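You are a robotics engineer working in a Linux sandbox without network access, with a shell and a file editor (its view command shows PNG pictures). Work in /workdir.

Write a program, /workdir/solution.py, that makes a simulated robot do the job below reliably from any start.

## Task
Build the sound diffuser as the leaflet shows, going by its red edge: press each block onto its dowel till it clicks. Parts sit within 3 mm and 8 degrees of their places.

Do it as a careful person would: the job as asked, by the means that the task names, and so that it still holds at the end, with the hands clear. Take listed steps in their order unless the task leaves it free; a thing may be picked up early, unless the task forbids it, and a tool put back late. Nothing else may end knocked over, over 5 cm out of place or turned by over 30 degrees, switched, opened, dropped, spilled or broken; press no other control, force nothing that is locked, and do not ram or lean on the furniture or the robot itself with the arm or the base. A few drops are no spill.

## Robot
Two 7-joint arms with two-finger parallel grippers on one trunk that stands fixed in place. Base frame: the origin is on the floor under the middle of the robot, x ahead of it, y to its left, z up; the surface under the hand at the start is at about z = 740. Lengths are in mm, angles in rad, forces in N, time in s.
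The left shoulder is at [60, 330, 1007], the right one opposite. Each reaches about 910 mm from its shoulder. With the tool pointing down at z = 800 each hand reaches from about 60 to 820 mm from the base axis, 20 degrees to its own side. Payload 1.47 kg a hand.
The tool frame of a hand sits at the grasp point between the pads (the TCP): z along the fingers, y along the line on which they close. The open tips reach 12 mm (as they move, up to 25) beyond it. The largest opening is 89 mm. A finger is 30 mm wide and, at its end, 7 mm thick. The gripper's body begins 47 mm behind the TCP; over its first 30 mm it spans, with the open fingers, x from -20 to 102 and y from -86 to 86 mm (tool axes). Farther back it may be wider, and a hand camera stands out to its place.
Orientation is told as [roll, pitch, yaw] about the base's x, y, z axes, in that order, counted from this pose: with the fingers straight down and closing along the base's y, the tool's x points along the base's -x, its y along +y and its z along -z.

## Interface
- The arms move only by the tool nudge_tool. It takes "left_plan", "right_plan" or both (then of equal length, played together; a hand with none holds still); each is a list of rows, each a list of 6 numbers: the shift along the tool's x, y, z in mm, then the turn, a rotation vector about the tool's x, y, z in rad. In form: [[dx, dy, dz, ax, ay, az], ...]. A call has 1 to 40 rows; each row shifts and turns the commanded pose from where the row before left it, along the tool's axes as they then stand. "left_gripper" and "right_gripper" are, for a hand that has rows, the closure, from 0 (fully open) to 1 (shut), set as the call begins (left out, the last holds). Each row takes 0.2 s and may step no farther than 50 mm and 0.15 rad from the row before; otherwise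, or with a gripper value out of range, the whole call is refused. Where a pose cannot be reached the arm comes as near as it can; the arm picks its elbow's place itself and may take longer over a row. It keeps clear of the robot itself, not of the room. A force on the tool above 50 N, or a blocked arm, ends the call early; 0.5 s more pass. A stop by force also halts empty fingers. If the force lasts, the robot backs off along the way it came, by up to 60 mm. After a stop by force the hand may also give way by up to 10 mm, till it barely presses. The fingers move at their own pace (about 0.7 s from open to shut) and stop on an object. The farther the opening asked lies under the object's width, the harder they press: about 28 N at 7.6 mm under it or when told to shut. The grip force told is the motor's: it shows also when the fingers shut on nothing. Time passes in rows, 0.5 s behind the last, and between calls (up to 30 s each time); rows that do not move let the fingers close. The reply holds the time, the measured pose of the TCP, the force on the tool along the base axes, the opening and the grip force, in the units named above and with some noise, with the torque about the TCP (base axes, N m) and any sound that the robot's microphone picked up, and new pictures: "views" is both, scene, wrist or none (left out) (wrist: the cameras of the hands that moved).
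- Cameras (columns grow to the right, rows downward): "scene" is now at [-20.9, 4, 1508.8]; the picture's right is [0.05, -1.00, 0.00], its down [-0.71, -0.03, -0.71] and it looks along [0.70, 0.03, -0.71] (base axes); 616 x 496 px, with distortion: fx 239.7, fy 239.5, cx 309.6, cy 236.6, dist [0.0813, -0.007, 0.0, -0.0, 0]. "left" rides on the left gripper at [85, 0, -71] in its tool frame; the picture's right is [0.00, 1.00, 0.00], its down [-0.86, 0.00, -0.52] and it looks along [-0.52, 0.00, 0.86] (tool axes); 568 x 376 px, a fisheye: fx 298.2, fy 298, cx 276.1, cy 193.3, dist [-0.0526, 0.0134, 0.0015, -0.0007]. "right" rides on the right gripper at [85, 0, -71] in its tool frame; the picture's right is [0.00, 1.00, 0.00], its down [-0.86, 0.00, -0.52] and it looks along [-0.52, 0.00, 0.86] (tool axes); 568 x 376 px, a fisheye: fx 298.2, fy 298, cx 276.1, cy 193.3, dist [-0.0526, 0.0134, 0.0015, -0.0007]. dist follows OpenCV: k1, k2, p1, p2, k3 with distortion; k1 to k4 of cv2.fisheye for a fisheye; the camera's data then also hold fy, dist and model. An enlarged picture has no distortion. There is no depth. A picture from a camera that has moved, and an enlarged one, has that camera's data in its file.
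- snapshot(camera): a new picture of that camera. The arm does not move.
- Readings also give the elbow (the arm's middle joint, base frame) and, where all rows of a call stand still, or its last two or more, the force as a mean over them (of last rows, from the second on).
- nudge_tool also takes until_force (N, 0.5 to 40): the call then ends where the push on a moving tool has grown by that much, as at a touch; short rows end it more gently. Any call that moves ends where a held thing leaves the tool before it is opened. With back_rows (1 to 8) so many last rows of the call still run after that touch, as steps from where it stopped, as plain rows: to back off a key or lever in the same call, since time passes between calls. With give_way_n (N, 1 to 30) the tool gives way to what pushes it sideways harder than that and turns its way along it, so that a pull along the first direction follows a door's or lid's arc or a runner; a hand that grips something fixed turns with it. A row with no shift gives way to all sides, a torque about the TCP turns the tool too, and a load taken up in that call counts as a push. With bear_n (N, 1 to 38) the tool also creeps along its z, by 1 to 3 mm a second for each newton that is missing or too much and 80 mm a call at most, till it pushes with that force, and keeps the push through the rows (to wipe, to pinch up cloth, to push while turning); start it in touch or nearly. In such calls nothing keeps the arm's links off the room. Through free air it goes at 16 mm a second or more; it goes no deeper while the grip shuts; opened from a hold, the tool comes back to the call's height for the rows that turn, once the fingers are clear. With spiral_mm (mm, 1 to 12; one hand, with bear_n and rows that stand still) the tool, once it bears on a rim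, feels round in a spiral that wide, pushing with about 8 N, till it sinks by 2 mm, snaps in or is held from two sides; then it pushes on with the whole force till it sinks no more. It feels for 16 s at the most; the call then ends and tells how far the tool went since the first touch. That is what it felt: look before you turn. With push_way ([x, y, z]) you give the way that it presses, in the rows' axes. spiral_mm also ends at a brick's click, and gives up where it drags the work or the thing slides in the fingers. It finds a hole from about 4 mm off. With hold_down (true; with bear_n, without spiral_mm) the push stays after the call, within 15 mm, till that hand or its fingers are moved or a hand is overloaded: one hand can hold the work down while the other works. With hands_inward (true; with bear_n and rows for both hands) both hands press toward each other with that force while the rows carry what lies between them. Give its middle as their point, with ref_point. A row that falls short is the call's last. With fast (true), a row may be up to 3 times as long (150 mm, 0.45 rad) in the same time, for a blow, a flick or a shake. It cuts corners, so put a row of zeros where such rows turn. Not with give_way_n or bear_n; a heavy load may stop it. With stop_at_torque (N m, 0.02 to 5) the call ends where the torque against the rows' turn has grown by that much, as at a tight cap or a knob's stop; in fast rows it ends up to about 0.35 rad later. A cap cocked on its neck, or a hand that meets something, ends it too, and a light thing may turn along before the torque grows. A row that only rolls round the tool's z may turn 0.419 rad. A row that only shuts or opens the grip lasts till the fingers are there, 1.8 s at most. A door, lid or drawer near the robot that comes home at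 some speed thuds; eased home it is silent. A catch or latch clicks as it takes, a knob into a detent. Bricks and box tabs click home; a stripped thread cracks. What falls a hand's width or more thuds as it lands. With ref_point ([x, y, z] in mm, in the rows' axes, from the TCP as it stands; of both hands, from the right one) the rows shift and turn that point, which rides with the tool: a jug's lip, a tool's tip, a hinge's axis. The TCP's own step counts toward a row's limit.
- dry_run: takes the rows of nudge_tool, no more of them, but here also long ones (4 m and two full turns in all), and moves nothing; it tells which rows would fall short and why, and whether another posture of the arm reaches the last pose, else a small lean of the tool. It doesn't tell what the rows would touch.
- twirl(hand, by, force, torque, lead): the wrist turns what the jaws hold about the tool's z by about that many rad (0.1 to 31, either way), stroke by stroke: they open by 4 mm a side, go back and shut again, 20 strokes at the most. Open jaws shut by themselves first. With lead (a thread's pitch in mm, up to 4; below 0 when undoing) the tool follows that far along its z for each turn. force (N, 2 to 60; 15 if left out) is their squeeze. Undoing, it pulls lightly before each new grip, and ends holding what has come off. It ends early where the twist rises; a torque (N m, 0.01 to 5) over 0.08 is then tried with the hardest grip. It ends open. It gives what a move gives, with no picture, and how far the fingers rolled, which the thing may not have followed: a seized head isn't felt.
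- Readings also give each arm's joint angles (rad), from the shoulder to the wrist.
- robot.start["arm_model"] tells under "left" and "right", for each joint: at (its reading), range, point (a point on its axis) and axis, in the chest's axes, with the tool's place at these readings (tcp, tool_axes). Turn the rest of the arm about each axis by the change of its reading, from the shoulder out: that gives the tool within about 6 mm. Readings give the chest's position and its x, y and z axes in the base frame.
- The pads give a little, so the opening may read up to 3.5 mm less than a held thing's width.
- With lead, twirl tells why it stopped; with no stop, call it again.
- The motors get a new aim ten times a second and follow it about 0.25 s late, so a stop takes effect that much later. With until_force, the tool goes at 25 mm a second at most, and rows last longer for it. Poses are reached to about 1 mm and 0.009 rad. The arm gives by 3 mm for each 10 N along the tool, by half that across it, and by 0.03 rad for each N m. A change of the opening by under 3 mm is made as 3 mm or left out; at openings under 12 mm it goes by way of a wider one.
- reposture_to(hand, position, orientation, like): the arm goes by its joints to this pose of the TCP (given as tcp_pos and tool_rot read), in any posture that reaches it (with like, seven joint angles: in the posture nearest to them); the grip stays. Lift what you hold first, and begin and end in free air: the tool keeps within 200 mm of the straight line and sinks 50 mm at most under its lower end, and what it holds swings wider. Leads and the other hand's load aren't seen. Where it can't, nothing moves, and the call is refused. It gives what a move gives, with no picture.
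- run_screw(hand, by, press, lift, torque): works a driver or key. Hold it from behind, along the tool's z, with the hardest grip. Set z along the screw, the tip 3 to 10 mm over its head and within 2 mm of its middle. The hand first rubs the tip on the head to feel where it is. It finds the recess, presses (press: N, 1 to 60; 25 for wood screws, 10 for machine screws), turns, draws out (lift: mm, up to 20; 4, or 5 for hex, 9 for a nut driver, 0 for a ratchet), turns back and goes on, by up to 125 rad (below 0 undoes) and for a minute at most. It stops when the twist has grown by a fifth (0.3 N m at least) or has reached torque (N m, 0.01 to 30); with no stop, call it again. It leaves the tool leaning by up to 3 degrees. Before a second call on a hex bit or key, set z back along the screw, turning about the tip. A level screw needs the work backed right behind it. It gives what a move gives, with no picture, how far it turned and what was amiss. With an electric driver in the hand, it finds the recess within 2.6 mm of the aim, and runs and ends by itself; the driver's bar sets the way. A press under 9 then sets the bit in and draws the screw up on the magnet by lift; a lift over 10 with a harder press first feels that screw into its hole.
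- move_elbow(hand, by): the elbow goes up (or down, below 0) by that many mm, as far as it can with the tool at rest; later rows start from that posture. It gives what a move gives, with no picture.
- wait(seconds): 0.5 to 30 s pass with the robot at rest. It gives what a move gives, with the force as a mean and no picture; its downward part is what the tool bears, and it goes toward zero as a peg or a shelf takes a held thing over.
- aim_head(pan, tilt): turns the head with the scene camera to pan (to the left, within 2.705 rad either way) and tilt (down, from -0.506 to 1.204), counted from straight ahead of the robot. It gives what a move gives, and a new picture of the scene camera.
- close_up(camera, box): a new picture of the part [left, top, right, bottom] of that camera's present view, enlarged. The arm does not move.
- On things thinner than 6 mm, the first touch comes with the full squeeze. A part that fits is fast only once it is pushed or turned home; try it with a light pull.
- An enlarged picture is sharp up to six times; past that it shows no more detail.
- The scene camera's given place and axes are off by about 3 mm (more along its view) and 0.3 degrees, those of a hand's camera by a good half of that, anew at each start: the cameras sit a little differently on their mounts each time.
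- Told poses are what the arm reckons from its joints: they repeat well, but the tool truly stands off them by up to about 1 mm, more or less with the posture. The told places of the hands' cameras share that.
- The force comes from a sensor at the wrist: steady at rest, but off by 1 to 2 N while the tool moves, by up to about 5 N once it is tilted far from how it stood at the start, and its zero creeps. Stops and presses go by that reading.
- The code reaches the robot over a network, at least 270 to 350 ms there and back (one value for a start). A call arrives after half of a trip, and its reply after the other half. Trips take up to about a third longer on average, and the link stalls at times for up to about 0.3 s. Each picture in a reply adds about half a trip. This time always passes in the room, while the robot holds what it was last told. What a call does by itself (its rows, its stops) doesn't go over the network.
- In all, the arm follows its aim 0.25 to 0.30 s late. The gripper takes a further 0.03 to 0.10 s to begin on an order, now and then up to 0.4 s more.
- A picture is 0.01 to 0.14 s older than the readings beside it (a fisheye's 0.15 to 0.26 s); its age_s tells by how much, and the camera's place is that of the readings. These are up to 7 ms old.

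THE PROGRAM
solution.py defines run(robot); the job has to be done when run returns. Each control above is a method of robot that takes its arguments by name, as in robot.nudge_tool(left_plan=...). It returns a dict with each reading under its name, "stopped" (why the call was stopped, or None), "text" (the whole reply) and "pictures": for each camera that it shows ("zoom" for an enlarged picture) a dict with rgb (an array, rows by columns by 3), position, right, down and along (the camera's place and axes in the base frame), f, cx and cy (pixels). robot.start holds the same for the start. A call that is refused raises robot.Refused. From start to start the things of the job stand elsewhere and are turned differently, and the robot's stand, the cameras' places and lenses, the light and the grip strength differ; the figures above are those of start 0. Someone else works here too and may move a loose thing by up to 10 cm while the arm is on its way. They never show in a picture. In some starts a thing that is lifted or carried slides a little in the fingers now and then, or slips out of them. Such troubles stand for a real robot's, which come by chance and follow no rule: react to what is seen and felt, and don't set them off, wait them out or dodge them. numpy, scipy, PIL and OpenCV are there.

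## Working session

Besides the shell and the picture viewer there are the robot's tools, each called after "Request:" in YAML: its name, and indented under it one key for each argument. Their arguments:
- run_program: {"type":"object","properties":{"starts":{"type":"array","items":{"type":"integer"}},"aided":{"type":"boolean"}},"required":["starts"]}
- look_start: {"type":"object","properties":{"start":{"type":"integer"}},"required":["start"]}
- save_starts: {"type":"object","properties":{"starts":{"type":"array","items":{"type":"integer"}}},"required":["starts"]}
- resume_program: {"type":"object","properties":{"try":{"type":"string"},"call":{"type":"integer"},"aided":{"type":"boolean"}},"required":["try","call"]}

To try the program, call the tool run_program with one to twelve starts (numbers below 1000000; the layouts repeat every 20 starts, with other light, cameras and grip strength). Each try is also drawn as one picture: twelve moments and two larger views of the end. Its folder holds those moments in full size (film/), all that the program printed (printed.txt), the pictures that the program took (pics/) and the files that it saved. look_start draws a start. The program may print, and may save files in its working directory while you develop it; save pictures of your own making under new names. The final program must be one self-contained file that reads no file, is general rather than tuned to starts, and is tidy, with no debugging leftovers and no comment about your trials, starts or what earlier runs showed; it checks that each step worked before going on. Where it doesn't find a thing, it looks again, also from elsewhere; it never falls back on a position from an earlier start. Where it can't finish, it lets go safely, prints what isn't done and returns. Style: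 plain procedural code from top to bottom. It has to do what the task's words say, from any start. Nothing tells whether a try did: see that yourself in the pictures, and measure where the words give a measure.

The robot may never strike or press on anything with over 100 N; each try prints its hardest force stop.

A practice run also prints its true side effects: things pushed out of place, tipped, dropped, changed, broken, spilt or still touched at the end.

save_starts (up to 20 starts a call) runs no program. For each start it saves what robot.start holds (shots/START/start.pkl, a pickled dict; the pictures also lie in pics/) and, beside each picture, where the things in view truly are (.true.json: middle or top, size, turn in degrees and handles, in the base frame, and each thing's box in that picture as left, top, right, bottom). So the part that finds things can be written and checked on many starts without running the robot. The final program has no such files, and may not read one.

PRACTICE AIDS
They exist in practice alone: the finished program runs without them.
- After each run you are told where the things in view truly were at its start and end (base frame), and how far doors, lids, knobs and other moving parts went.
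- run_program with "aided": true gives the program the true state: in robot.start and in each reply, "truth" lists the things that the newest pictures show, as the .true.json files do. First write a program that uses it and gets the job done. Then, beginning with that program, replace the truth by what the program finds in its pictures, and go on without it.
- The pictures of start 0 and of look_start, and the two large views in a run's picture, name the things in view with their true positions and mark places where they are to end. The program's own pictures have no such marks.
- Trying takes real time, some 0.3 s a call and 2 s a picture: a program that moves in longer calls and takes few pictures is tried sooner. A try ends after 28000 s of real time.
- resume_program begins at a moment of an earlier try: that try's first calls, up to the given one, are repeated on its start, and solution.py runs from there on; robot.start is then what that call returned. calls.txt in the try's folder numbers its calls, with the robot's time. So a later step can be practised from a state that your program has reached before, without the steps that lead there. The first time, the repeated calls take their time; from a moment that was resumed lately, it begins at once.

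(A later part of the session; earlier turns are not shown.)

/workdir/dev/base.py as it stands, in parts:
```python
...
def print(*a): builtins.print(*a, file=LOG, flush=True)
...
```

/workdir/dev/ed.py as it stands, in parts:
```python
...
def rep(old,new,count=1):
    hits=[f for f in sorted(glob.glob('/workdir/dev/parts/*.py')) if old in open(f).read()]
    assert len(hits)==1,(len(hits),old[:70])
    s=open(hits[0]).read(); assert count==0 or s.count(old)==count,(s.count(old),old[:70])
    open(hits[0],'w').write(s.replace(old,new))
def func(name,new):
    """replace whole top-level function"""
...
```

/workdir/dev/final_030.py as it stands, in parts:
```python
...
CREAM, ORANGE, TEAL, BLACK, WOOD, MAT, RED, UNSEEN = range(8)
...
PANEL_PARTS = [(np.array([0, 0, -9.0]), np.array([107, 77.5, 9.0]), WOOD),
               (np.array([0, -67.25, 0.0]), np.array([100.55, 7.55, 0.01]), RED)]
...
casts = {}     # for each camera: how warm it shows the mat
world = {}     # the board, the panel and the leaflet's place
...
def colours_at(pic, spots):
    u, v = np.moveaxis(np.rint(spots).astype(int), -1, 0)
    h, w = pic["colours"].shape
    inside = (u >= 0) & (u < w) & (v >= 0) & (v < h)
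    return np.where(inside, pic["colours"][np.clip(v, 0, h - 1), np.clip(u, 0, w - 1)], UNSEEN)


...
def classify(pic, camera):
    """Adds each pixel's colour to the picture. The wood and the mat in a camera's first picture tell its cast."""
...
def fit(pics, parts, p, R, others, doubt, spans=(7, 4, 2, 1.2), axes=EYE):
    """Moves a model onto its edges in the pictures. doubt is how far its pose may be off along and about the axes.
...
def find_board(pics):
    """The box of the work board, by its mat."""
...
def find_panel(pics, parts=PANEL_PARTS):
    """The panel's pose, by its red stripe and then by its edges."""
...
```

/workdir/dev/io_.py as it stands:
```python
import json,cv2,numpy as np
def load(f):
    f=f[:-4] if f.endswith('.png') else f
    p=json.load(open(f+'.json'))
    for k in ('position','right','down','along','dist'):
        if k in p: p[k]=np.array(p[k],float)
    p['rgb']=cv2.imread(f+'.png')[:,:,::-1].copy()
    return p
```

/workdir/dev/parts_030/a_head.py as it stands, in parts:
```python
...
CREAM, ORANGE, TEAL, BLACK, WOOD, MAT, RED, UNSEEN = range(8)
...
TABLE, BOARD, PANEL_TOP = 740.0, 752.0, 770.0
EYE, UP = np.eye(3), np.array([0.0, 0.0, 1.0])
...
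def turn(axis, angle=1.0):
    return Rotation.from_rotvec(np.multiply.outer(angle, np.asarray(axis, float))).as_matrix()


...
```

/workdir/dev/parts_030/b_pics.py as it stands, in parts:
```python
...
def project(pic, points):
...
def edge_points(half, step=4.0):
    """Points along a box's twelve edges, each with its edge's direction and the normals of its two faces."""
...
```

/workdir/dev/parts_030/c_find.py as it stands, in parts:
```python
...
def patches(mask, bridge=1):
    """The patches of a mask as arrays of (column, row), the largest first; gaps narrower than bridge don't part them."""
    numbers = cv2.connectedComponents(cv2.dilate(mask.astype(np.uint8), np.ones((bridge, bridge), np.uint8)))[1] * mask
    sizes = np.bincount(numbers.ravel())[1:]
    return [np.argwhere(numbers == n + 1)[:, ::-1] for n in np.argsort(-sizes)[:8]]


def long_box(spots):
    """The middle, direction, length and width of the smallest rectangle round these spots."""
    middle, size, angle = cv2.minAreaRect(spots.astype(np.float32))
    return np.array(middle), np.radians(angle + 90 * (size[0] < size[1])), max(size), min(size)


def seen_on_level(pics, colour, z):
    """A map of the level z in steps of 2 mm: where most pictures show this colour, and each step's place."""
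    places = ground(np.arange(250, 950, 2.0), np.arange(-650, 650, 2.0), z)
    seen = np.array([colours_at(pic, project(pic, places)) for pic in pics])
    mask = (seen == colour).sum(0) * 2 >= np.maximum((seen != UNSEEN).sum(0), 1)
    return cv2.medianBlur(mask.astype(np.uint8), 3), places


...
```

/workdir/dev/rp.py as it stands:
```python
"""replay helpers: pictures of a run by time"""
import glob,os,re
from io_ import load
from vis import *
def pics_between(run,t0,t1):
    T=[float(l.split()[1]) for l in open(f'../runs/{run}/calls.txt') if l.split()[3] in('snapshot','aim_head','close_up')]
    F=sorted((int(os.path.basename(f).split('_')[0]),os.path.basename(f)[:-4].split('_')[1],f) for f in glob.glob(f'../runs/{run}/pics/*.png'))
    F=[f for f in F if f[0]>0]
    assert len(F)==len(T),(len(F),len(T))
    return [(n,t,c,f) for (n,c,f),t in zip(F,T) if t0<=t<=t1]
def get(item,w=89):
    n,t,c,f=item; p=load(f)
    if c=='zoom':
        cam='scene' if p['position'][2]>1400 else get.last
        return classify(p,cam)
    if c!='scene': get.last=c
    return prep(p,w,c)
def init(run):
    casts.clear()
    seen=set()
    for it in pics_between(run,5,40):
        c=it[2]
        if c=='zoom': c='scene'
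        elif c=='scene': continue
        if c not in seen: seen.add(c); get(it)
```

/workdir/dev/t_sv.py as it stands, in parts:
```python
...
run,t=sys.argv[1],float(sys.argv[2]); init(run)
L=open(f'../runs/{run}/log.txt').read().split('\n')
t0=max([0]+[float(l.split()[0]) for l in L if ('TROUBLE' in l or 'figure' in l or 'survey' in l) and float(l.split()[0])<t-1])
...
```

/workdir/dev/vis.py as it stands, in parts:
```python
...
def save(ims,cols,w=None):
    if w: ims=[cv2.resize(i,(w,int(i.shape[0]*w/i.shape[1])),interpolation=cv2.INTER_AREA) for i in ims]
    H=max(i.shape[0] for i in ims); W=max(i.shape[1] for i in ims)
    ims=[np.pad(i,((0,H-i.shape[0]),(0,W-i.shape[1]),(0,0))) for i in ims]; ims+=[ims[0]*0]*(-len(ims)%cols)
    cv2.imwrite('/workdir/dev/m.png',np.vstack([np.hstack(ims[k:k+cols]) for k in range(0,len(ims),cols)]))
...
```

View /workdir/dev/m.png

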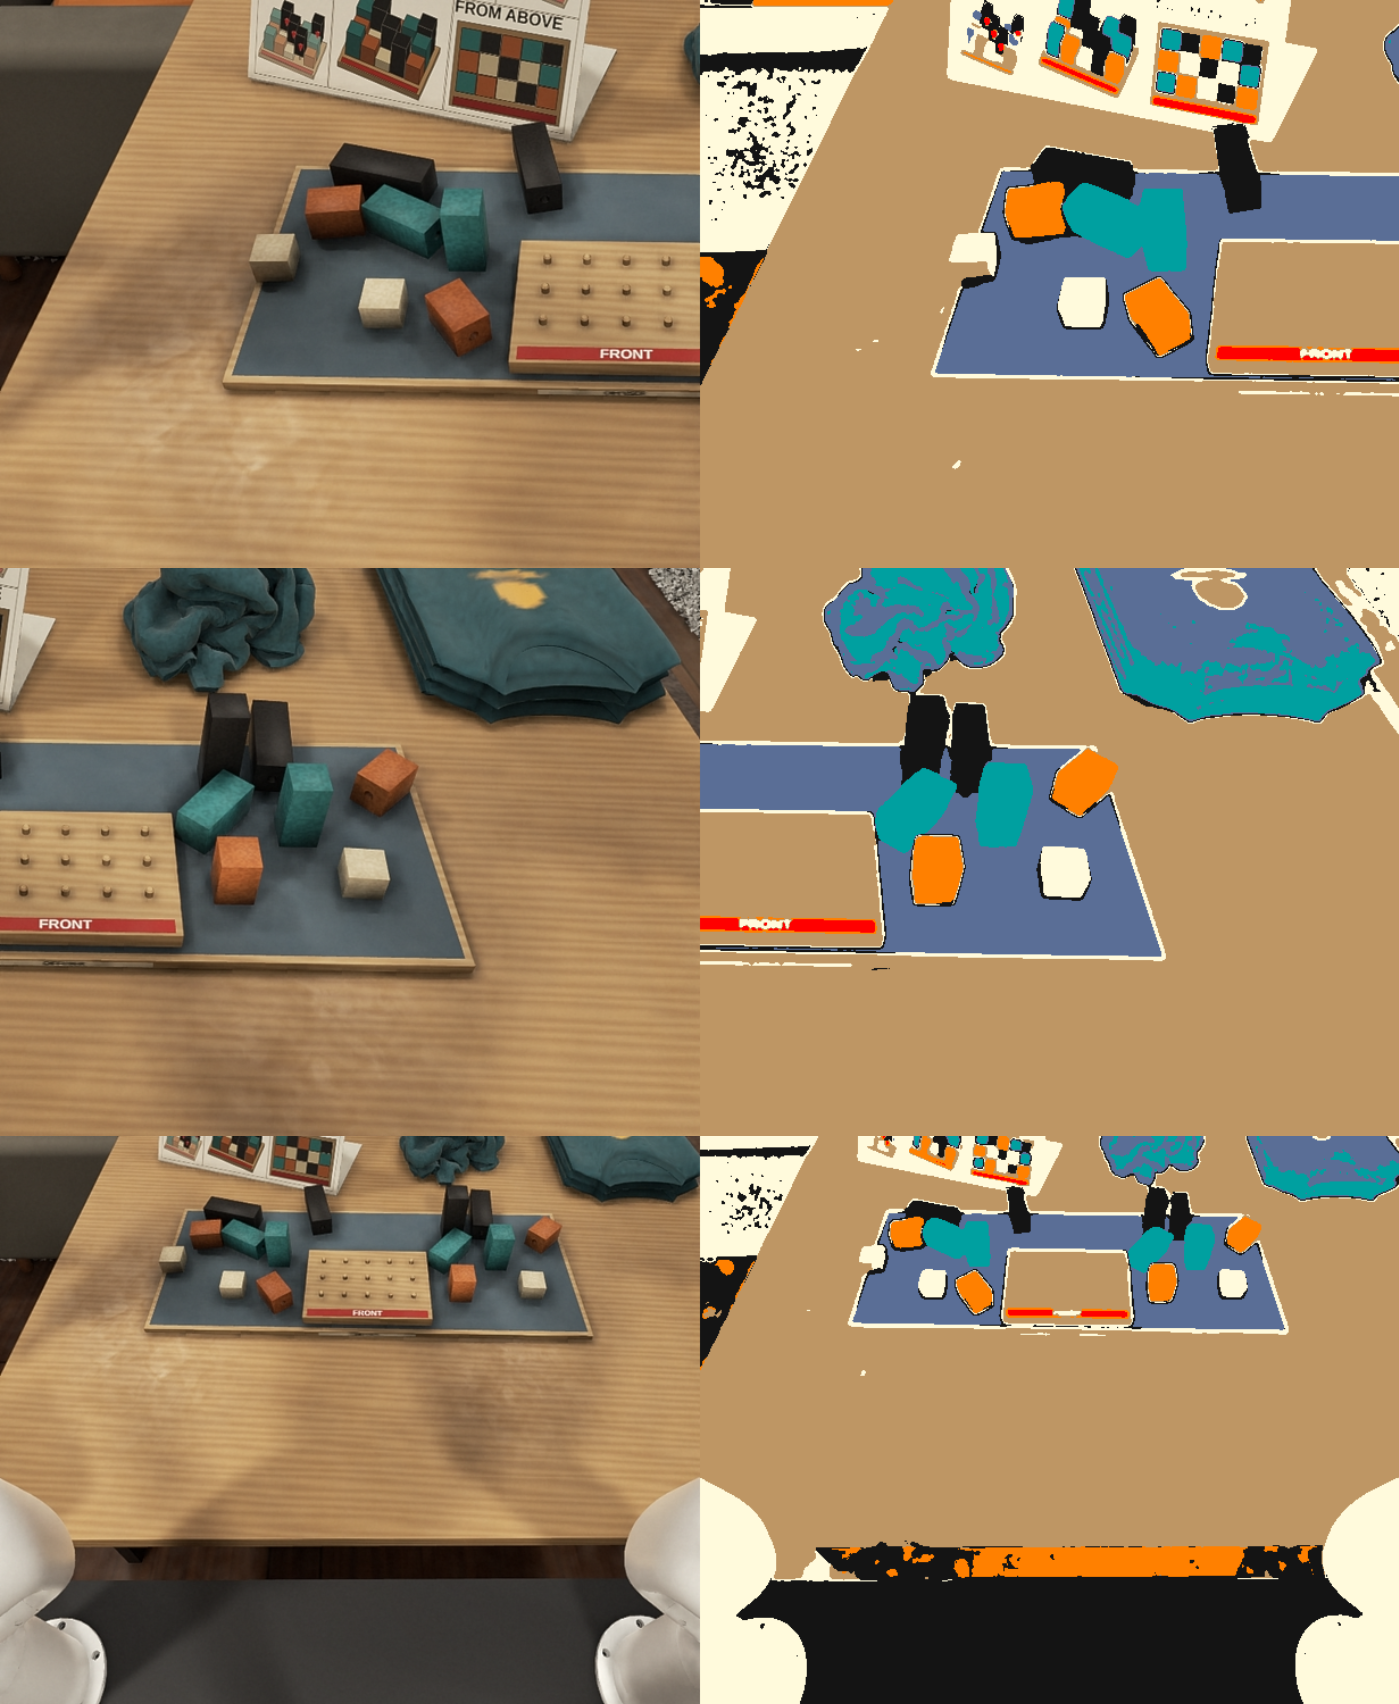

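```bash
cd /workdir/dev && cat > t_111b.py <<'EOF'
import sys; sys.path.insert(0,'/workdir/dev')
from final_030 import *
from io_ import load
import glob,os
D='/workdir/runs/032_start111/pics/'
def deg(Q): return np.degrees(np.arctan2(Q[1,0],Q[0,0])).round(1)
tiles=[classify(load(D+'%03d_zoom.png'%i),'scene') for i in (11,12,13)]
world['board']=find_board(tiles); world['panel']=find_panel(tiles)
print(world['panel'][0],deg(world['panel'][1]))
views=[classify(load(D+n+'.png'),n.split('_')[1]) for n in ('018_left','020_left','027_right','029_right')]
print(casts)
tiles=[classify(load(D+'%03d_zoom.png'%i),'scene') for i in (34,35,36)]
parts=PANEL_PARTS
for start in (world["panel"], find_panel(tiles, parts), find_panel(views, parts)):
    p, R, share = fit(views, parts, *(start or world["panel"]), [], [10, 10, 0, 0, 0, 0.1], (10, 6, 3, 2))
    print(start and (start[0].round(1),deg(start[1])),p.round(1),deg(R),share)
PAL=np.array([[255,250,220],[255,128,0],[0,160,160],[20,20,20],[190,150,100],[90,110,150],[255,0,0],[255,0,255]],np.uint8)
cv2.imwrite('m.png',np.vstack([np.hstack([t['rgb'],PAL[t['colours']]]) for t in views])[:,:,::-1])
EOF
python t_111b.py
```

```text
[624.58420607 -27.48013708 770.        ] -91.1
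{'scene': np.float64(-0.12999999999999967), 'left': np.float64(-0.12999999999999967), 'right': np.float64(4.440892098500626e-16)}
(array([624.6, -27.5, 770. ]), np.float64(-91.1)) [628.4 -30.  770. ] -90.1 0.29307432432432434
(array([624.6, -27.5, 770. ]), np.float64(-91.1)) [628.4 -30.  770. ] -90.1 0.3032094594594595
(array([479.8, -27. , 770. ]), np.float64(88.2)) [479.9 -26.9 770. ] 88.2 0.5869932432432432
```

View /workdir/dev/m.png

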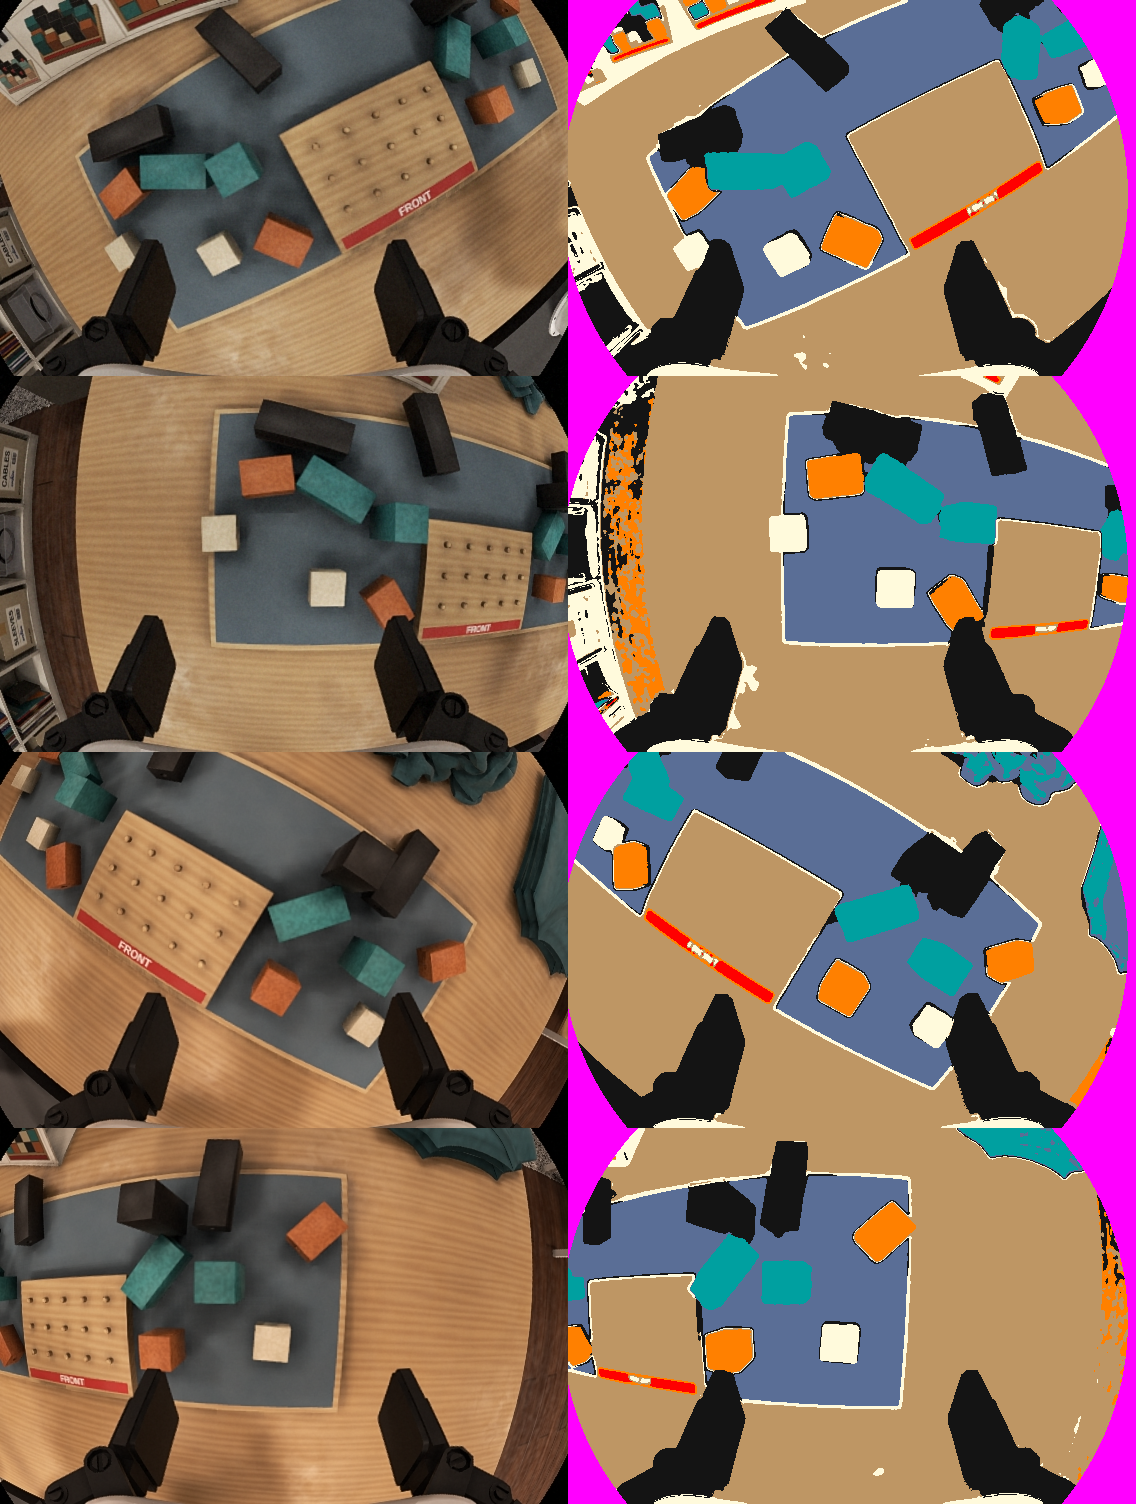

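```bash
cd /workdir/dev && cat >> t_111b.py <<'EOF'
mask, places = seen_on_level(views, RED, PANEL_TOP)
for patch in patches(mask > 0, 30):
    middle, angle, length, width = long_box(places[patch[:, 1], patch[:, 0], :2])
    print(middle,angle,length,width)
    if 150 < length < 230 and width < 35:
        for R in turn(UP, [angle, angle + np.pi]):
            p = np.r_[middle, PANEL_TOP] - R @ PANEL_PARTS[1][0]
            q,Q,s=fit(views, PANEL_PARTS, p, R, [], [10, 10, 0, 0, 0, 0.1], (12, 7, 4, 2))
            print('  ',p.round(1),q.round(1),deg(Q),s)
R=turn(UP,np.radians(-91.3))
for dx in range(-12,14,2):
    q,Q,s=fit(views, PANEL_PARTS, np.array([614.+dx,-30,770]), R, [], [10, 10, 0, 0, 0, 0.1], (10, 6, 3, 2))
    print(dx,q.round(1),deg(Q),round(s,2),[round(fit([v],PANEL_PARTS,q,Q,[],[0]*6,(2,))[2],2) for v in views])
out=[]
for v in views:
    im=cv2.resize(v['rgb'],None,fx=2,fy=2,interpolation=cv2.INTER_CUBIC)
    p=np.array([614.,-30,770])
    for m,h,c in PANEL_PARTS:
        for u in project(v,p+(edge_points(h)[0]+m)@R.T): cv2.circle(im,tuple(np.rint(u*2+.5).astype(int)),1,(0,255,0),-1)
    out.append(im)
cv2.imwrite('m.png',np.vstack([np.hstack(out[:2]),np.hstack(out[2:])])[:,:,::-1])
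EOF
python t_111b.py
```

```text
[624.58420607 -27.48013708 770.        ] -91.1
{'scene': np.float64(-0.12999999999999967), 'left': np.float64(-0.12999999999999967), 'right': np.float64(4.440892098500626e-16)}
(array([624.6, -27.5, 770. ]), np.float64(-91.1)) [628.4 -30.  770. ] -90.1 0.29307432432432434
(array([624.6, -27.5, 770. ]), np.float64(-91.1)) [628.4 -30.  770. ] -90.1 0.3032094594594595
(array([479.8, -27. , 770. ]), np.float64(88.2)) [479.9 -26.9 770. ] 88.2 0.5869932432432432
[547.44036865 -27.9850769 ] 1.5441358205962767 200.24880981445312 15.141283988952637
   [480.2 -26.2 770. ] [479.8 -27.  770. ] 88.2 0.5878378378378378
   [614.7 -29.8 770. ] [613.8 -30.7 770. ] -91.4 0.5841836734693877
[916.85064697 141.37277222] 1.2571756857663858 184.02305603027344 10.95191764831543
   [852.9 162.1 770. ] [853.7 164.3 770. ] 72.4 0.25477707006369427
   [980.8 120.6 770. ] [982.1 125.  770. ] -107.3 0.31896551724137934
-12 [599.9 -30.4 770. ] -91.4 0.43 [np.float64(0.3), np.float64(0.23), np.float64(0.58), np.float64(0.59)]
-10 [607.  -29.9 770. ] -90.3 0.42 [np.float64(0.42), np.float64(0.4), np.float64(0.44), np.float64(0.42)]
-8 [613.8 -30.7 770. ] -91.4 0.58 [np.float64(0.37), np.float64(0.53), np.float64(0.7), np.float64(0.75)]
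-6 [613.8 -30.7 770. ] -91.4 0.58 [np.float64(0.37), np.float64(0.53), np.float64(0.69), np.float64(0.75)]
-4 [613.8 -30.7 770. ] -91.4 0.58 [np.float64(0.37), np.float64(0.53), np.float64(0.69), np.float64(0.75)]
-2 [613.8 -30.7 770. ] -91.4 0.58 [np.float64(0.37), np.float64(0.53), np.float64(0.69), np.float64(0.75)]
0 [613.8 -30.7 770. ] -91.4 0.58 [np.float64(0.37), np.float64(0.53), np.float64(0.68), np.float64(0.75)]
2 [613.8 -30.7 770. ] -91.4 0.58 [np.float64(0.37), np.float64(0.53), np.float64(0.68), np.float64(0.76)]
4 [613.8 -30.7 770. ] -91.4 0.58 [np.float64(0.37), np.float64(0.53), np.float64(0.67), np.float64(0.76)]
6 [613.8 -30.7 770. ] -91.4 0.58 [np.float64(0.37), np.float64(0.53), np.float64(0.67), np.float64(0.76)]
8 [613.8 -30.7 770. ] -91.4 0.58 [np.float64(0.38), np.float64(0.53), np.float64(0.67), np.float64(0.76)]
10 [623.4 -31.  770. ] -91.4 0.34 [np.float64(0.23), np.float64(0.21), np.float64(0.45), np.float64(0.48)]
12 [631.5 -31.2 770. ] -91.4 0.33 [np.float64(0.09), np.float64(0.3), np.float64(0.46), np.float64(0.46)]
```

View /workdir/dev/m.png

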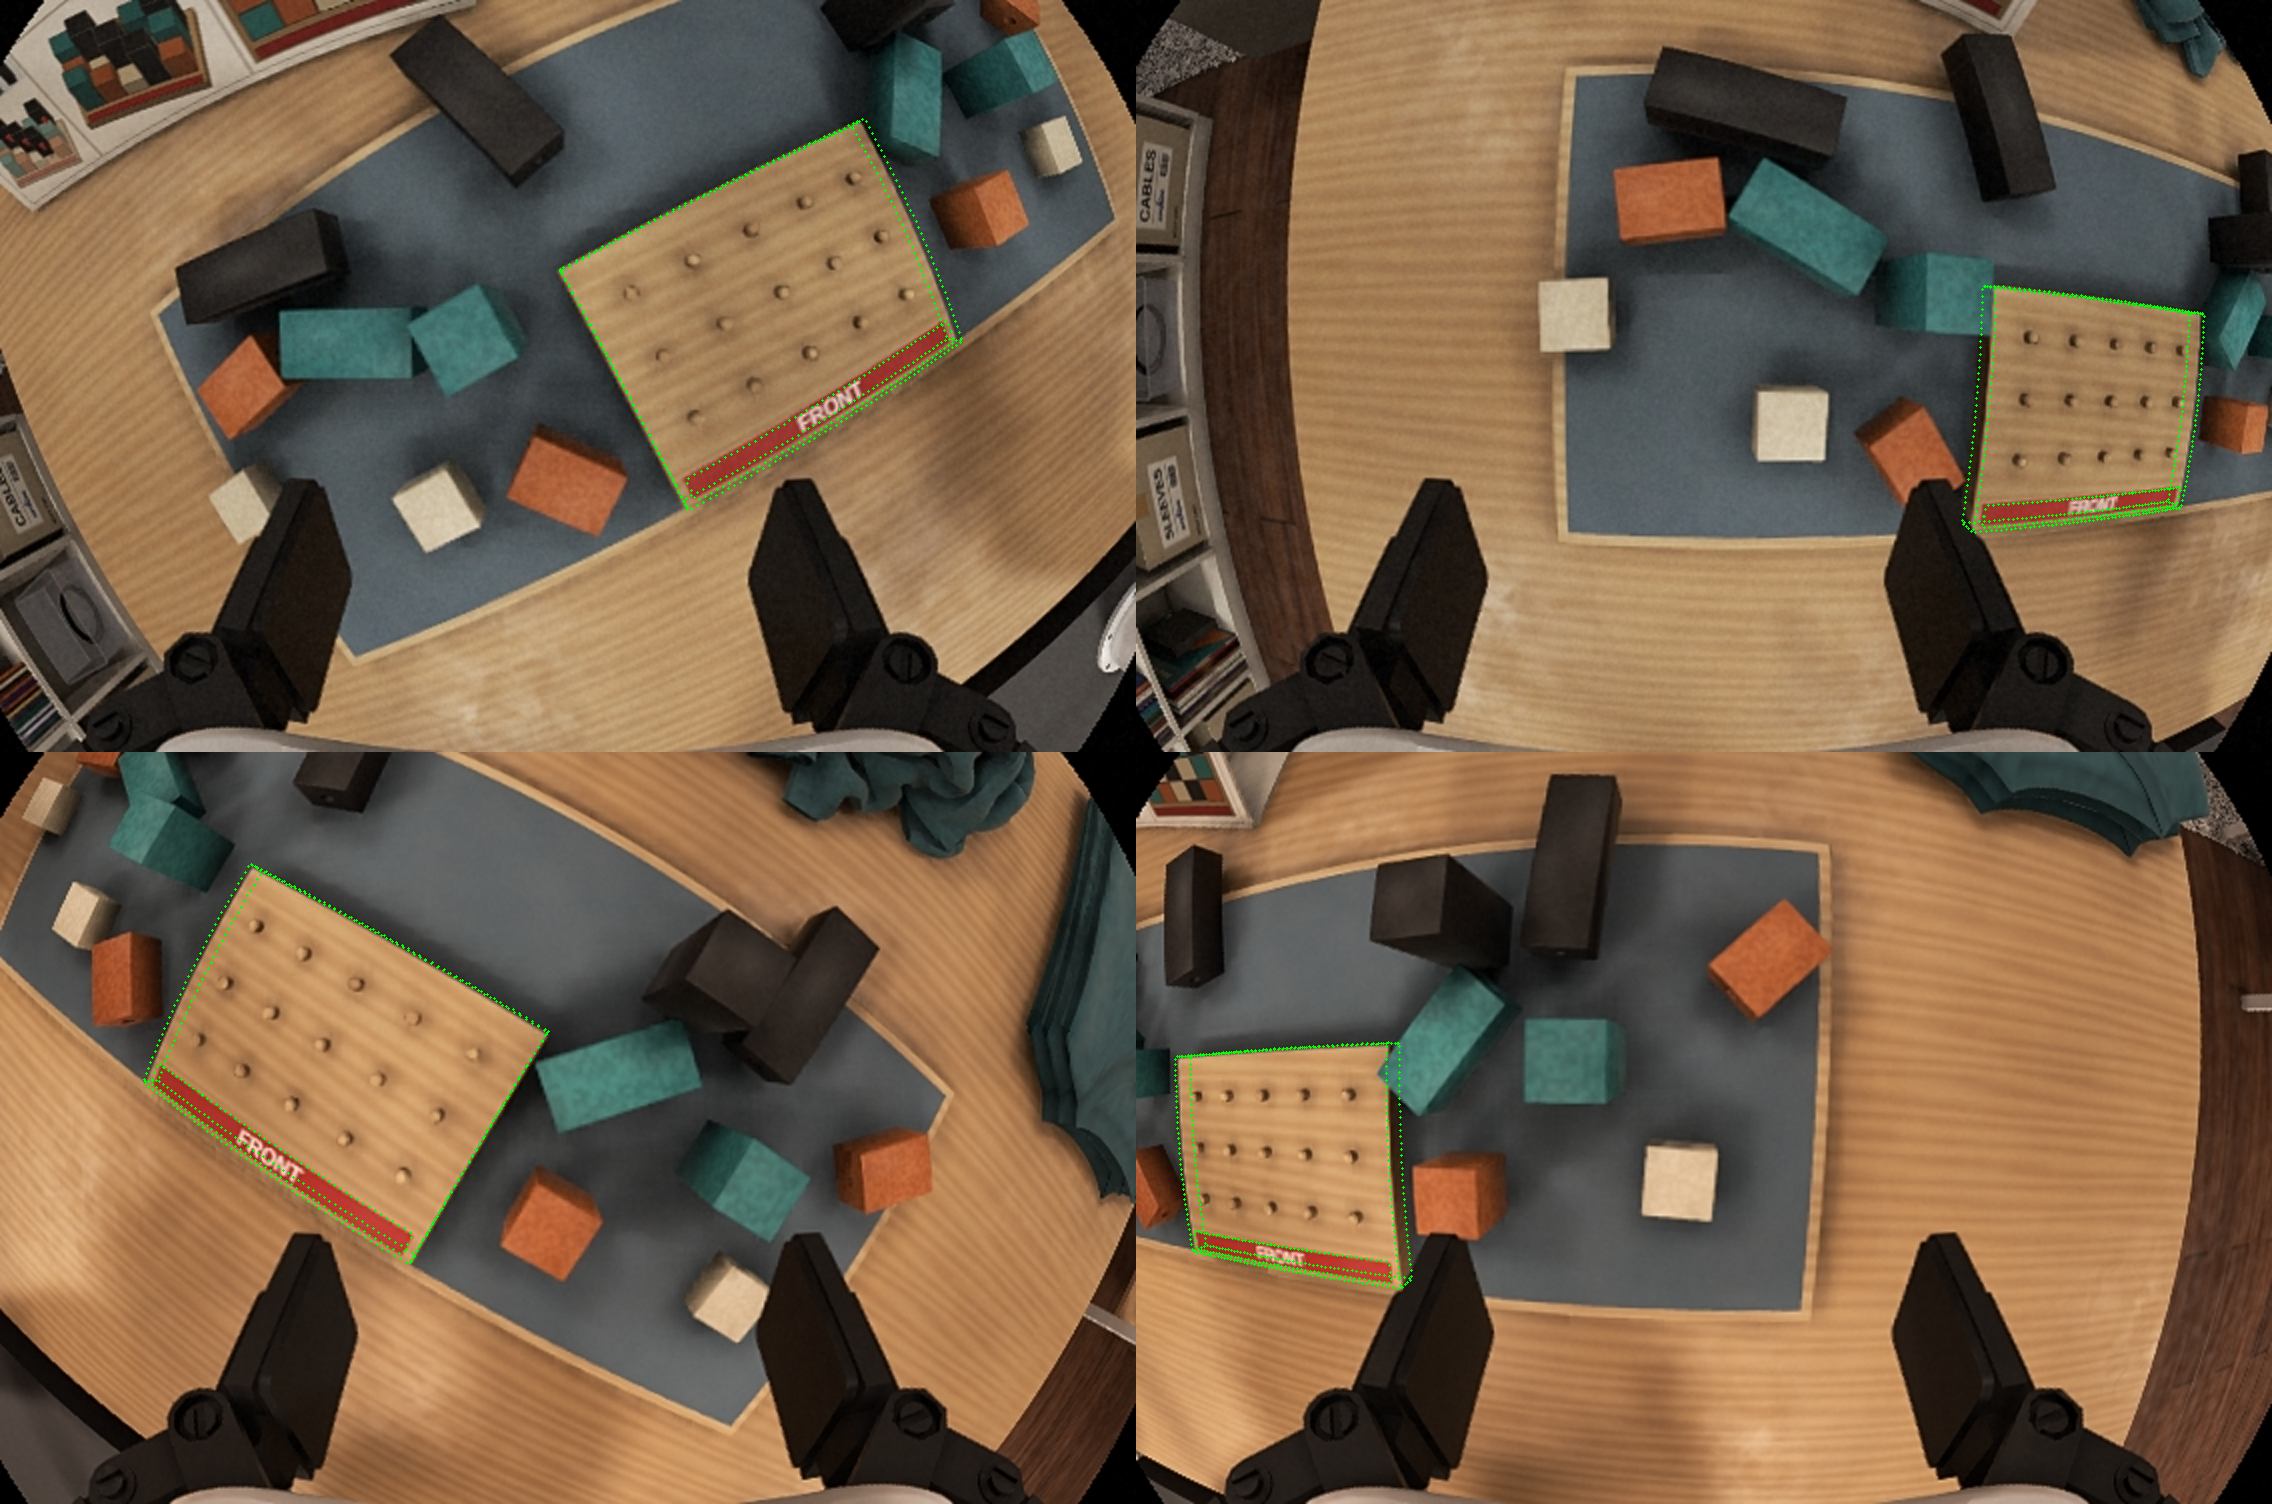

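```bash
cd /workdir/dev && diff -r parts parts_030 && echo same; grep -n "dbg" parts/*.py | cut -c1-220; cat t_sv.py | head -40; ls ../runs/*/sv_*.pkl | sed 's/\/sv_.*//' | uniq -c | awk '{printf "%s:%s ", $2,$1}' | sed 's/\.\.\/runs\///g'; nproc
```

```text
same
parts/a_head.py:13:import pickle, time  # dbg
parts/a_head.py:14:LOG = open("log.txt", "w") if __name__ != "sol" else None  # dbg
parts/a_head.py:15:np.set_printoptions(suppress=True)  # dbg
parts/a_head.py:16:def note(*a): print("%.0f" % now.get("time", 0), *[np.round(x, 3 if np.abs(x).max() < 0.3 else 2 if np.abs(x).max() < 2 else 1) if isinstance(x, (np.ndarray, float)) and np.size(x) else x for x in a], 
parts/c_find.py:299:    cv2.imwrite("hole_%04d_%d_%03d.png" % (now.get("time", 0), block["kind"], 100 * max(mark[radius < 4].max() - np.median(mark[radius > 7]), 0)), sample(pic["rgb"], spots)[:, :, ::-1])  # dbg
parts/d_plan.py:240:                best["info"] = "tilt %.0f lean %.0f skew %.1f span %.0f room %.1f open %.0f" % (np.degrees(np.arccos(-R[i, 2, 2].clip(-1, 1))), np.degrees(lean[i]), skew, span, found[0], opening), pla
parts/e_move.py:22:    extra = [l[:150] for l in reply["text"].split("\n") if not l.startswith(("left", "right", "time", "chest", "head", "scene", "zoom", "taken", "stopped"))]  # dbg
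parts/e_move.py:23:    extra = [l for l in extra if "times; it has" not in l and l != "heard: snap"]  # dbg
parts/e_move.py:24:    if extra or reply.get("stopped") and "as much as was asked" not in reply["stopped"]: note("     reply:", reply.get("stopped"), extra)  # dbg
parts/e_move.py:64:        note("   PUSH RAN OUT", float(lag))  # dbg
parts/e_move.py:96:            note("   refused", np.array(now[hand + "_joint angles"]), posture)  # dbg
parts/e_move.py:104:    if np.abs(q - now[hand + "_joint angles"]).max() > 0.4: note("   posture differs", q, np.array(now[hand + "_joint angles"]))  # dbg
parts/e_move.py:160:                note("   travel", hand, goal["above"], "stops", len(stops), "room", float(wanted - less), "peak %.0f" % p[:, 2].max())  # dbg
parts/f_look.py:103:    if len(blocks): pickle.dump((dict(world), [b for b in blocks if b["cell"]], [{k: v for k, v in x.items() if k not in ("smooth", "plain")} for x in tiles + views]), open("sv_%04d.pkl" % now["time"]
parts/f_look.py:104:    t0 = time.process_time()  # dbg
parts/f_look.py:110:    note("survey", p, share, "cpu %.0f" % (time.process_time() - t0), len(blocks), " ".join("%d:%d,%d,%d%s" % (b["kind"], *b["p"], "" if b["flat"] else "*") for b in blocks if not b["cell"]))  # dbg
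parts/f_look.py:131:            if other is block: note("   refresh", p - other["p"], float(share), float(own), float(bare))  # dbg
parts/f_look.py:148:    rough = hole_mark(pic, block, end, others)  # dbg
parts/f_look.py:150:    note("   hole", block["kind"], "up" if abs(R[2, 2]) > .7 else "side", rough, mark)  # dbg
parts/f_look.py:195:    pickle.dump((arm["grip"], arm["block"]["kind"], (p, R), seated), open("grip_%04d.pkl" % now["time"], "wb")) if best[2] < 0.8 else None  # dbg
parts/f_look.py:201:    note("   grip" if (best[2] > 0.75 or hemmed_in) and np.abs(arm["grip"][0] - gp).max() < 8 else "   grip ODD", arm["grip"][0] - gp, turn_vector(arm["grip"][1] @ gR.T)[1:2], float(best[2]), now[hand
parts/g_task.py:32:        note("   width", now[hand + "_gripper_width"])  # dbg
parts/g_task.py:56:    note("   set down", rest - place["p"])  # dbg
parts/g_task.py:73:            note("   top" if clicked() else "   top NO CLICK", force, measured(hand)[0] + tips - top, np.array(now[hand + "_ft_force"]), sounds)  # dbg
parts/g_task.py:97:    note("   lowered to", float(soles_height(hand, foot)), [int(t) for t, _ in rims], measured(hand)[0] - home, np.array(now[hand + "_ft_force"]))  # dbg
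parts/g_task.py:106:        note("   panel", p - world["panel"][0], turn_vector(R @ world["panel"][1].T)[2:], float(share))  # dbg
parts/g_task.py:116:                note("   pushed", float(soles_height(hand, foot)), (held_box(hand)[0] - foot)[:2], np.array(now[hand + "_ft_force"]), sounds)  # dbg
parts/g_task.py:120:            note("   FELT", float(soles_height(hand, foot)), (held_box(hand)[0] - foot)[:2], np.array(now[hand + "_ft_force"]), sounds)  # dbg
parts/g_task.py:125:        note("   NOT ON", float(soles_height(hand, foot)))  # dbg
parts/g_task.py:148:SABOTAGE = 0.0  # dbg
parts/g_task.py:149:def drop(robot, hand): p, R = arms[hand]["aim"]; note("DROP"); glide(robot, hand, [(p + np.r_[np.random.uniform(-30, 30, 2), 15], R @ turn(EYE[1], np.random.uniform(-.25, .25)))]); set_opening(robot, 
parts/g_task.py:157:            if place["cell"] and np.random.rand() < SABOTAGE and not arm["block"].get("flat") is False: drop(robot, hand)  # dbg
parts/g_task.py:163:        if aim == "dowel": note("   NOT SQUARE" if not arm["square"] else "   NO DOWEL PLAN")  # dbg
parts/g_task.py:246:    t0 = time.process_time()  # dbg
parts/g_task.py:249:    note("MOVE", block["kind"], block["p"].round().astype(int), block["R"][:, 2].round(1), "known" * bool(block["known"]), move["aim"], "aside" * move["aside"], move["hand"], float(move["cost"]), *mov
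parts/g_task.py:295:                note("TROUBLE", trouble)  # dbg
parts/g_task.py:317:    note("figure", world["figure"].tolist(), world["leaflet"][0], casts)  # dbg
"""redo the census of the survey that ended at time t:  t_sv.py run t [seated cells...]"""
from rp import *
import sys,sol
run,t=sys.argv[1],float(sys.argv[2]); init(run)
L=open(f'../runs/{run}/log.txt').read().split('\n')
t0=max([0]+[float(l.split()[0]) for l in L if ('TROUBLE' in l or 'figure' in l or 'survey' in l) and float(l.split()[0])<t-1])
its=pics_between(run,t0+1,t+5); k=max(j for j,i in enumerate(its) if i[2]=='scene'); its=its[:k]+its[k+1:k+4]
P=[get(i,56) for i in its]; tiles=P[-3:]; views=[p for p,i in zip(P[:-3],its) if i[2]!='zoom' ]
world.update(board=find_board(tiles),panel=find_panel(tiles))
fig=np.array([[2,1,0,3,1],[1,0,3,0,2],[2,3,1,2,3]])
blocks[:]=[dict(kind=fig[int(c[0]),int(c[1])],cell=(int(c[0]),int(c[1]))) for c in sys.argv[3:]]
p,R,share=fit(views,panel_parts(),*world['panel'],[],[10,10,0,0,0,.1],(10,6,3,2))
shift=p-fit(tiles,panel_parts(),p,R,[],[8,8,0,0,0,0],(12,7,4,2))[0]
for x in tiles: x['position']=x['position']+shift
move_panel(p,R)
import time; t1=time.time()
F=count_blocks(tiles+views,blocks[:])
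print(len(views),'views',len(F),'%.1fs'%(time.time()-t1)," ".join("%d:%d,%d,%d(%.1f)"%(b["kind"],*b["p"],b['share']) for b in F if not b["cell"]))
save([draw(p,[box_of(f) for f in F]) for p in [tiles[2]]+views[:3]],2,560)
if os.environ.get('K'):
    k=int(os.environ['K']); pics=tiles+views
    for kind,p,R in guesses(pics,[k]):
        q,Q,share=fit(pics,block_parts(kind),p,R,[box_of(b) for b in blocks],[8,8,0,0,0,.2],(8,5,3))
        print(p.round(),q.round(),'lying' if abs(Q[2,2])<.5 else 'up','%.2f'%share,np.round(cover(pics,(q,Q,half_of(k)),k,[np.zeros(x['colours'].shape,bool) for x in pics]),2))
014_start10:8 014_start11:44 014_start13:42 014_start14:21 014_start15:41 014_start16:61 014_start17:9 014_start4:34 014_start5:14 014_start7:46 014_start8:8 020_start18:1 020_start35:4 020_start40:30 020_start42:3 020_start46:1 020_start49:4 020_start52:9 020_start59:1 020_start64:3 021_start60:9 022_start60:1 025_start61:8 025_start63:2 025_start67:4 025_start71:4 026_start62:2 026_start65:32 026_start68:6 028_start69:6 028_start70:12 028_start73:10 028_start74:5 028_start75:2 028_start76:10 028_start77:7 028_start84:1 028_start85:16 028_start87:17 2
```

```bash
cd /workdir/dev && cat > ds_first.py <<'EOF'
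"""first surveys of all runs: raw pictures"""
import glob,os,re,numpy as np
from io_ import load
LAY={0:None,1:(617,-94,-91),2:(616,-100,-90),3:(617,-50,-90),4:(616,-50,-90),5:(618,61,-91),6:(596,2,-25),7:(618,8,-90),8:(608,-141,-89),9:(647,-88,-91),10:(595,-36,-89),
11:(614,-30,-91),12:(618,1,-6),13:(609,-44,-89),14:(586,-35,-173),15:(614,-67,-92),16:(604,81,-93),17:(616,-50,-90),18:(586,-40,174),19:(614,-47,-90)}
def runs():
    seen=set()
    for d in sorted(glob.glob('/workdir/runs/0*_start*'),reverse=True):
        n,s=int(os.path.basename(d)[:3]),int(d.split('start')[1])
        if n<12 or s in seen: continue
        fs=sorted(glob.glob(d+'/pics/*.png'),key=lambda f:int(os.path.basename(f).split('_')[0]))
        fs=[f for f in fs if not os.path.basename(f).startswith('000')][:14]
        kinds=[f.rsplit('_',1)[1][:-4] for f in fs]
        if kinds[:13]==['scene']+['zoom']*4+['left']*2+['right']*2+['scene']+['zoom']*3:
            seen.add(s); yield s,fs
def get(S,fs):
    S.casts.clear()
    first=[S.classify(load(f),'scene') for f in fs[1:4]]
    views=[S.classify(load(f),f.rsplit('_',1)[1][:-4]) for f in fs[5:9]]
    tiles=[S.classify(load(f),'scene') for f in fs[10:13]]
    return first,views,tiles
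EOF
cat > t_pan.py <<'EOF'
import final_030 as S
from final_030 import *
from ds_first import *
import sys,time
def stands_out(pics, p, R):
    outline = edge_points(PANEL_PARTS[0][1])[0] * [1, 1, 0] @ R.T
    a,b = (np.mean([colours_at(pic, project(pic, p + size * outline)) == MAT for pic in pics]) for size in (1.25, 0.8))
    return a-b
def mirror(p,R):
    Q=R@turn(UP,np.pi); return p+R@PANEL_PARTS[1][0]-Q@PANEL_PARTS[1][0],Q
F=lambda pics,p,R: fit(pics,PANEL_PARTS,p,R,[],[10,10,0,0,0,.1],(12,7,4,2))
rows=[]
for s,fs in list(runs())[int(sys.argv[1])::2]:
    first,views,tiles=get(S,fs)
    L=LAY[s%20]
    if L: p,R=np.array([L[0],L[1],770.]),turn(UP,np.radians(L[2]))
    else: p,R=find_panel(tiles)
    v=F(views,p,R); t=max([F(tiles,p+[d,0,0],R) for d in (-8,0,8)],key=lambda f:f[2]); vm=F(views,*mirror(*v[:2])); tm=F(tiles,*mirror(*t[:2]))
    rows.append((s,v[2],vm[2],t[2],tm[2],stands_out(views,*v[:2]),stands_out(views,*vm[:2]),stands_out(tiles,*t[:2]),stands_out(tiles,*tm[:2]),*(v[0]-p)[:2],*(t[0]-v[0])[:2]))
np.save('pan%s.npy'%sys.argv[1],np.array(rows))
EOF
export OMP_NUM_THREADS=1 OPENBLAS_NUM_THREADS=1; (python t_pan.py 0 & python t_pan.py 1; wait); python - <<'EOF'
import numpy as np
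np.set_printoptions(suppress=True,precision=2,linewidth=170)
A=np.vstack([np.load('/workdir/dev/pan%d.npy'%i) for i in (0,1)])
print(len(A)); print('start  vshare vmirr tshare tmirr  vmat vmatM tmat tmatM  verr(2) head-hand(2)')
print('min',A.min(0)); print('max',A.max(0)); print('mean',A.mean(0)); print('std',A.std(0))
print(A[np.argsort(A[:,1])[:8]])
print(A[np.argsort(-np.abs(A[:,11]))[:6]])
EOF
```

```text
78
start  vshare vmirr tshare tmirr  vmat vmatM tmat tmatM  verr(2) head-hand(2)
min [ 0.    0.46  0.39  0.67  0.41  0.39 -0.06  0.35 -0.06 -7.09 -3.01 -9.03 -7.91]
max [119.     0.79   0.64   0.98   0.6    0.59   0.13   0.56   0.15   3.35   6.79  12.83   7.91]
mean [58.06  0.65  0.53  0.93  0.54  0.49  0.08  0.45  0.09  0.31  0.71  2.2  -0.6 ]
std [37.85  0.08  0.06  0.07  0.05  0.05  0.04  0.05  0.05  1.46  1.65  4.31  3.56]
[[ 64.     0.46   0.4    0.97   0.6    0.52   0.09   0.45   0.12  -0.96   3.11   5.95  -0.22]
 [ 16.     0.48   0.46   0.97   0.45   0.45   0.07   0.44   0.11   0.13   1.55   5.18   1.47]
 [ 40.     0.5    0.45   0.97   0.56   0.55   0.09   0.42   0.11  -2.33  -1.61   2.33   1.61]
 [ 73.     0.51   0.42   0.7    0.49   0.51   0.1    0.45   0.11   0.23  -0.55  -3.3   -3.18]
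 [ 70.     0.52   0.46   0.96   0.52   0.45   0.04   0.36   0.05   0.39   2.14   0.42  -7.74]
 [ 62.     0.53   0.47   0.98   0.59   0.46   0.11   0.48   0.15   1.65  -0.52   4.34  -0.48]
 [ 69.     0.53   0.47   0.97   0.51   0.54   0.11   0.49   0.13   1.33   0.74  -0.06   1.68]
 [110.     0.53   0.57   0.95   0.5    0.42   0.03   0.35   0.06   1.58  -0.57   0.41   3.81]]
[[105.     0.62   0.57   0.96   0.53   0.48   0.11   0.56   0.15  -2.11   2.2   12.83  -2.18]
 [ 67.     0.56   0.42   0.93   0.54   0.51   0.07   0.48   0.08  -0.94   2.28  11.25   0.6 ]
 [111.     0.59   0.59   0.95   0.58   0.44   0.08   0.41   0.09  -0.21  -0.72  10.79   3.23]
 [ 15.     0.6    0.55   0.96   0.59   0.49   0.07   0.39   0.08   0.85   2.41   9.86   2.75]
 [  8.     0.73   0.64   0.95   0.52   0.39   0.04   0.37   0.07   1.05  -0.7    9.81   1.51]
 [ 59.     0.59   0.61   0.97   0.57   0.46   0.12   0.42   0.1    2.19   0.49   9.45   4.41]]
```

```bash
cd /workdir/dev && python - <<'EOF'
from ed import *
func('find_panel','''
def colour_share(pics, colour, p, R, half):
    """The share of a level rectangle's outline that shows this colour, as far as the pictures see it."""
    points = p + edge_points(half)[0] * [1, 1, 0] @ R.T
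    seen = np.concatenate([colours_at(pic, project(pic, points)) for pic in pics])
    return np.sum(seen == colour) / max(np.sum(seen != UNSEEN), 1)


def find_panel(pics, parts=PANEL_PARTS, last=None):
    """The panel's pose by its edges, tried on both sides of its red stripe and round its last pose; or None.

    The table is of the same wood and has a grain, so a pose only counts with more of the mat round it than within it."""
    (_, plate, _), (stripe, stripe_half, _) = PANEL_PARTS
    starts = [(last[0] + aside * last[1][:, 1], last[1]) for aside in (0, -10, 10)] if last else []
    mask, places = seen_on_level(pics, RED, PANEL_TOP)
    for patch in patches(mask > 0, 30):
        middle, angle, length, width = long_box(places[patch[:, 1], patch[:, 0], :2])
        if 150 < length < 230 and width < 35:
            starts += [(np.r_[middle, PANEL_TOP] - R @ stripe, R) for R in turn(UP, [angle, angle + np.pi])]
    best, highest = None, 0.0
    for start in starts:
        p, R, share = fit(pics, parts, *start, [], [10, 10, 0, 0, 0, 0.1], (12, 7, 4, 2))
        mat = colour_share(pics, MAT, p, R, 1.25 * plate) - colour_share(pics, MAT, p, R, 0.8 * plate)
        merit = share + mat + colour_share(pics, RED, p + R @ stripe, R, 0.6 * stripe_half)
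        TRACE.append((p, R, share, mat, merit))  # dbg
        if share > 0.3 and mat > 0.18 and merit > highest:
            best, highest = (p, R), merit
    return best
''')
rep('''def colour_share(''','''TRACE = []  # dbg
def colour_share(''')
EOF
sed -n 84,112p parts/f_look.py
```

```text
    views = []
    for hand, side in SIDES.items():
        extra = [middle + [-270, side * 130], middle + [-200, side * 400], middle + [110, side * 200]] if thorough else []
        for place in places[hand] + extra:
            views += view_from_above(robot, [hand], place, 280 if thorough else 340)
        park(robot, hand)
    tiles = scene_pictures(robot)[1]
    parts = panel_parts()
    for start in (world["panel"], find_panel(tiles, parts), find_panel(views, parts)):
        p, R, share = fit(views, parts, *(start or world["panel"]), [], [10, 10, 0, 0, 0, 0.1], (10, 6, 3, 2))
        if share > 0.4:
            break
    else:
        raise Trouble("the panel is not to be seen")
    shift = p - fit(tiles, parts, p, R, [], [8, 8, 0, 0, 0, 0], (12, 7, 4, 2))[0]
    for tile in tiles:
        tile["position"] = tile["position"] + shift
    world["board"] = find_board(tiles) or world["board"]
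    move_panel(p, R)
    if len(blocks): pickle.dump((dict(world), [b for b in blocks if b["cell"]], [{k: v for k, v in x.items() if k not in ("smooth", "plain")} for x in tiles + views]), open("sv_%04d.pkl" % now["time"], "wb"))  # dbg
    t0 = time.process_time()  # dbg
    blocks[:] = count_blocks(tiles + views, [b for b in blocks if b["cell"]])
    if thorough and short_of(blocks):
        for pic in tiles + views:
            pic["colours"][silhouette(pic, world["leaflet"])] = UNSEEN
        blocks[:] = count_blocks(tiles + views, list(blocks), behind=True)
    note("survey", p, share, "cpu %.0f" % (time.process_time() - t0), len(blocks), " ".join("%d:%d,%d,%d%s" % (b["kind"], *b["p"], "" if b["flat"] else "*") for b in blocks if not b["cell"]))  # dbg
```

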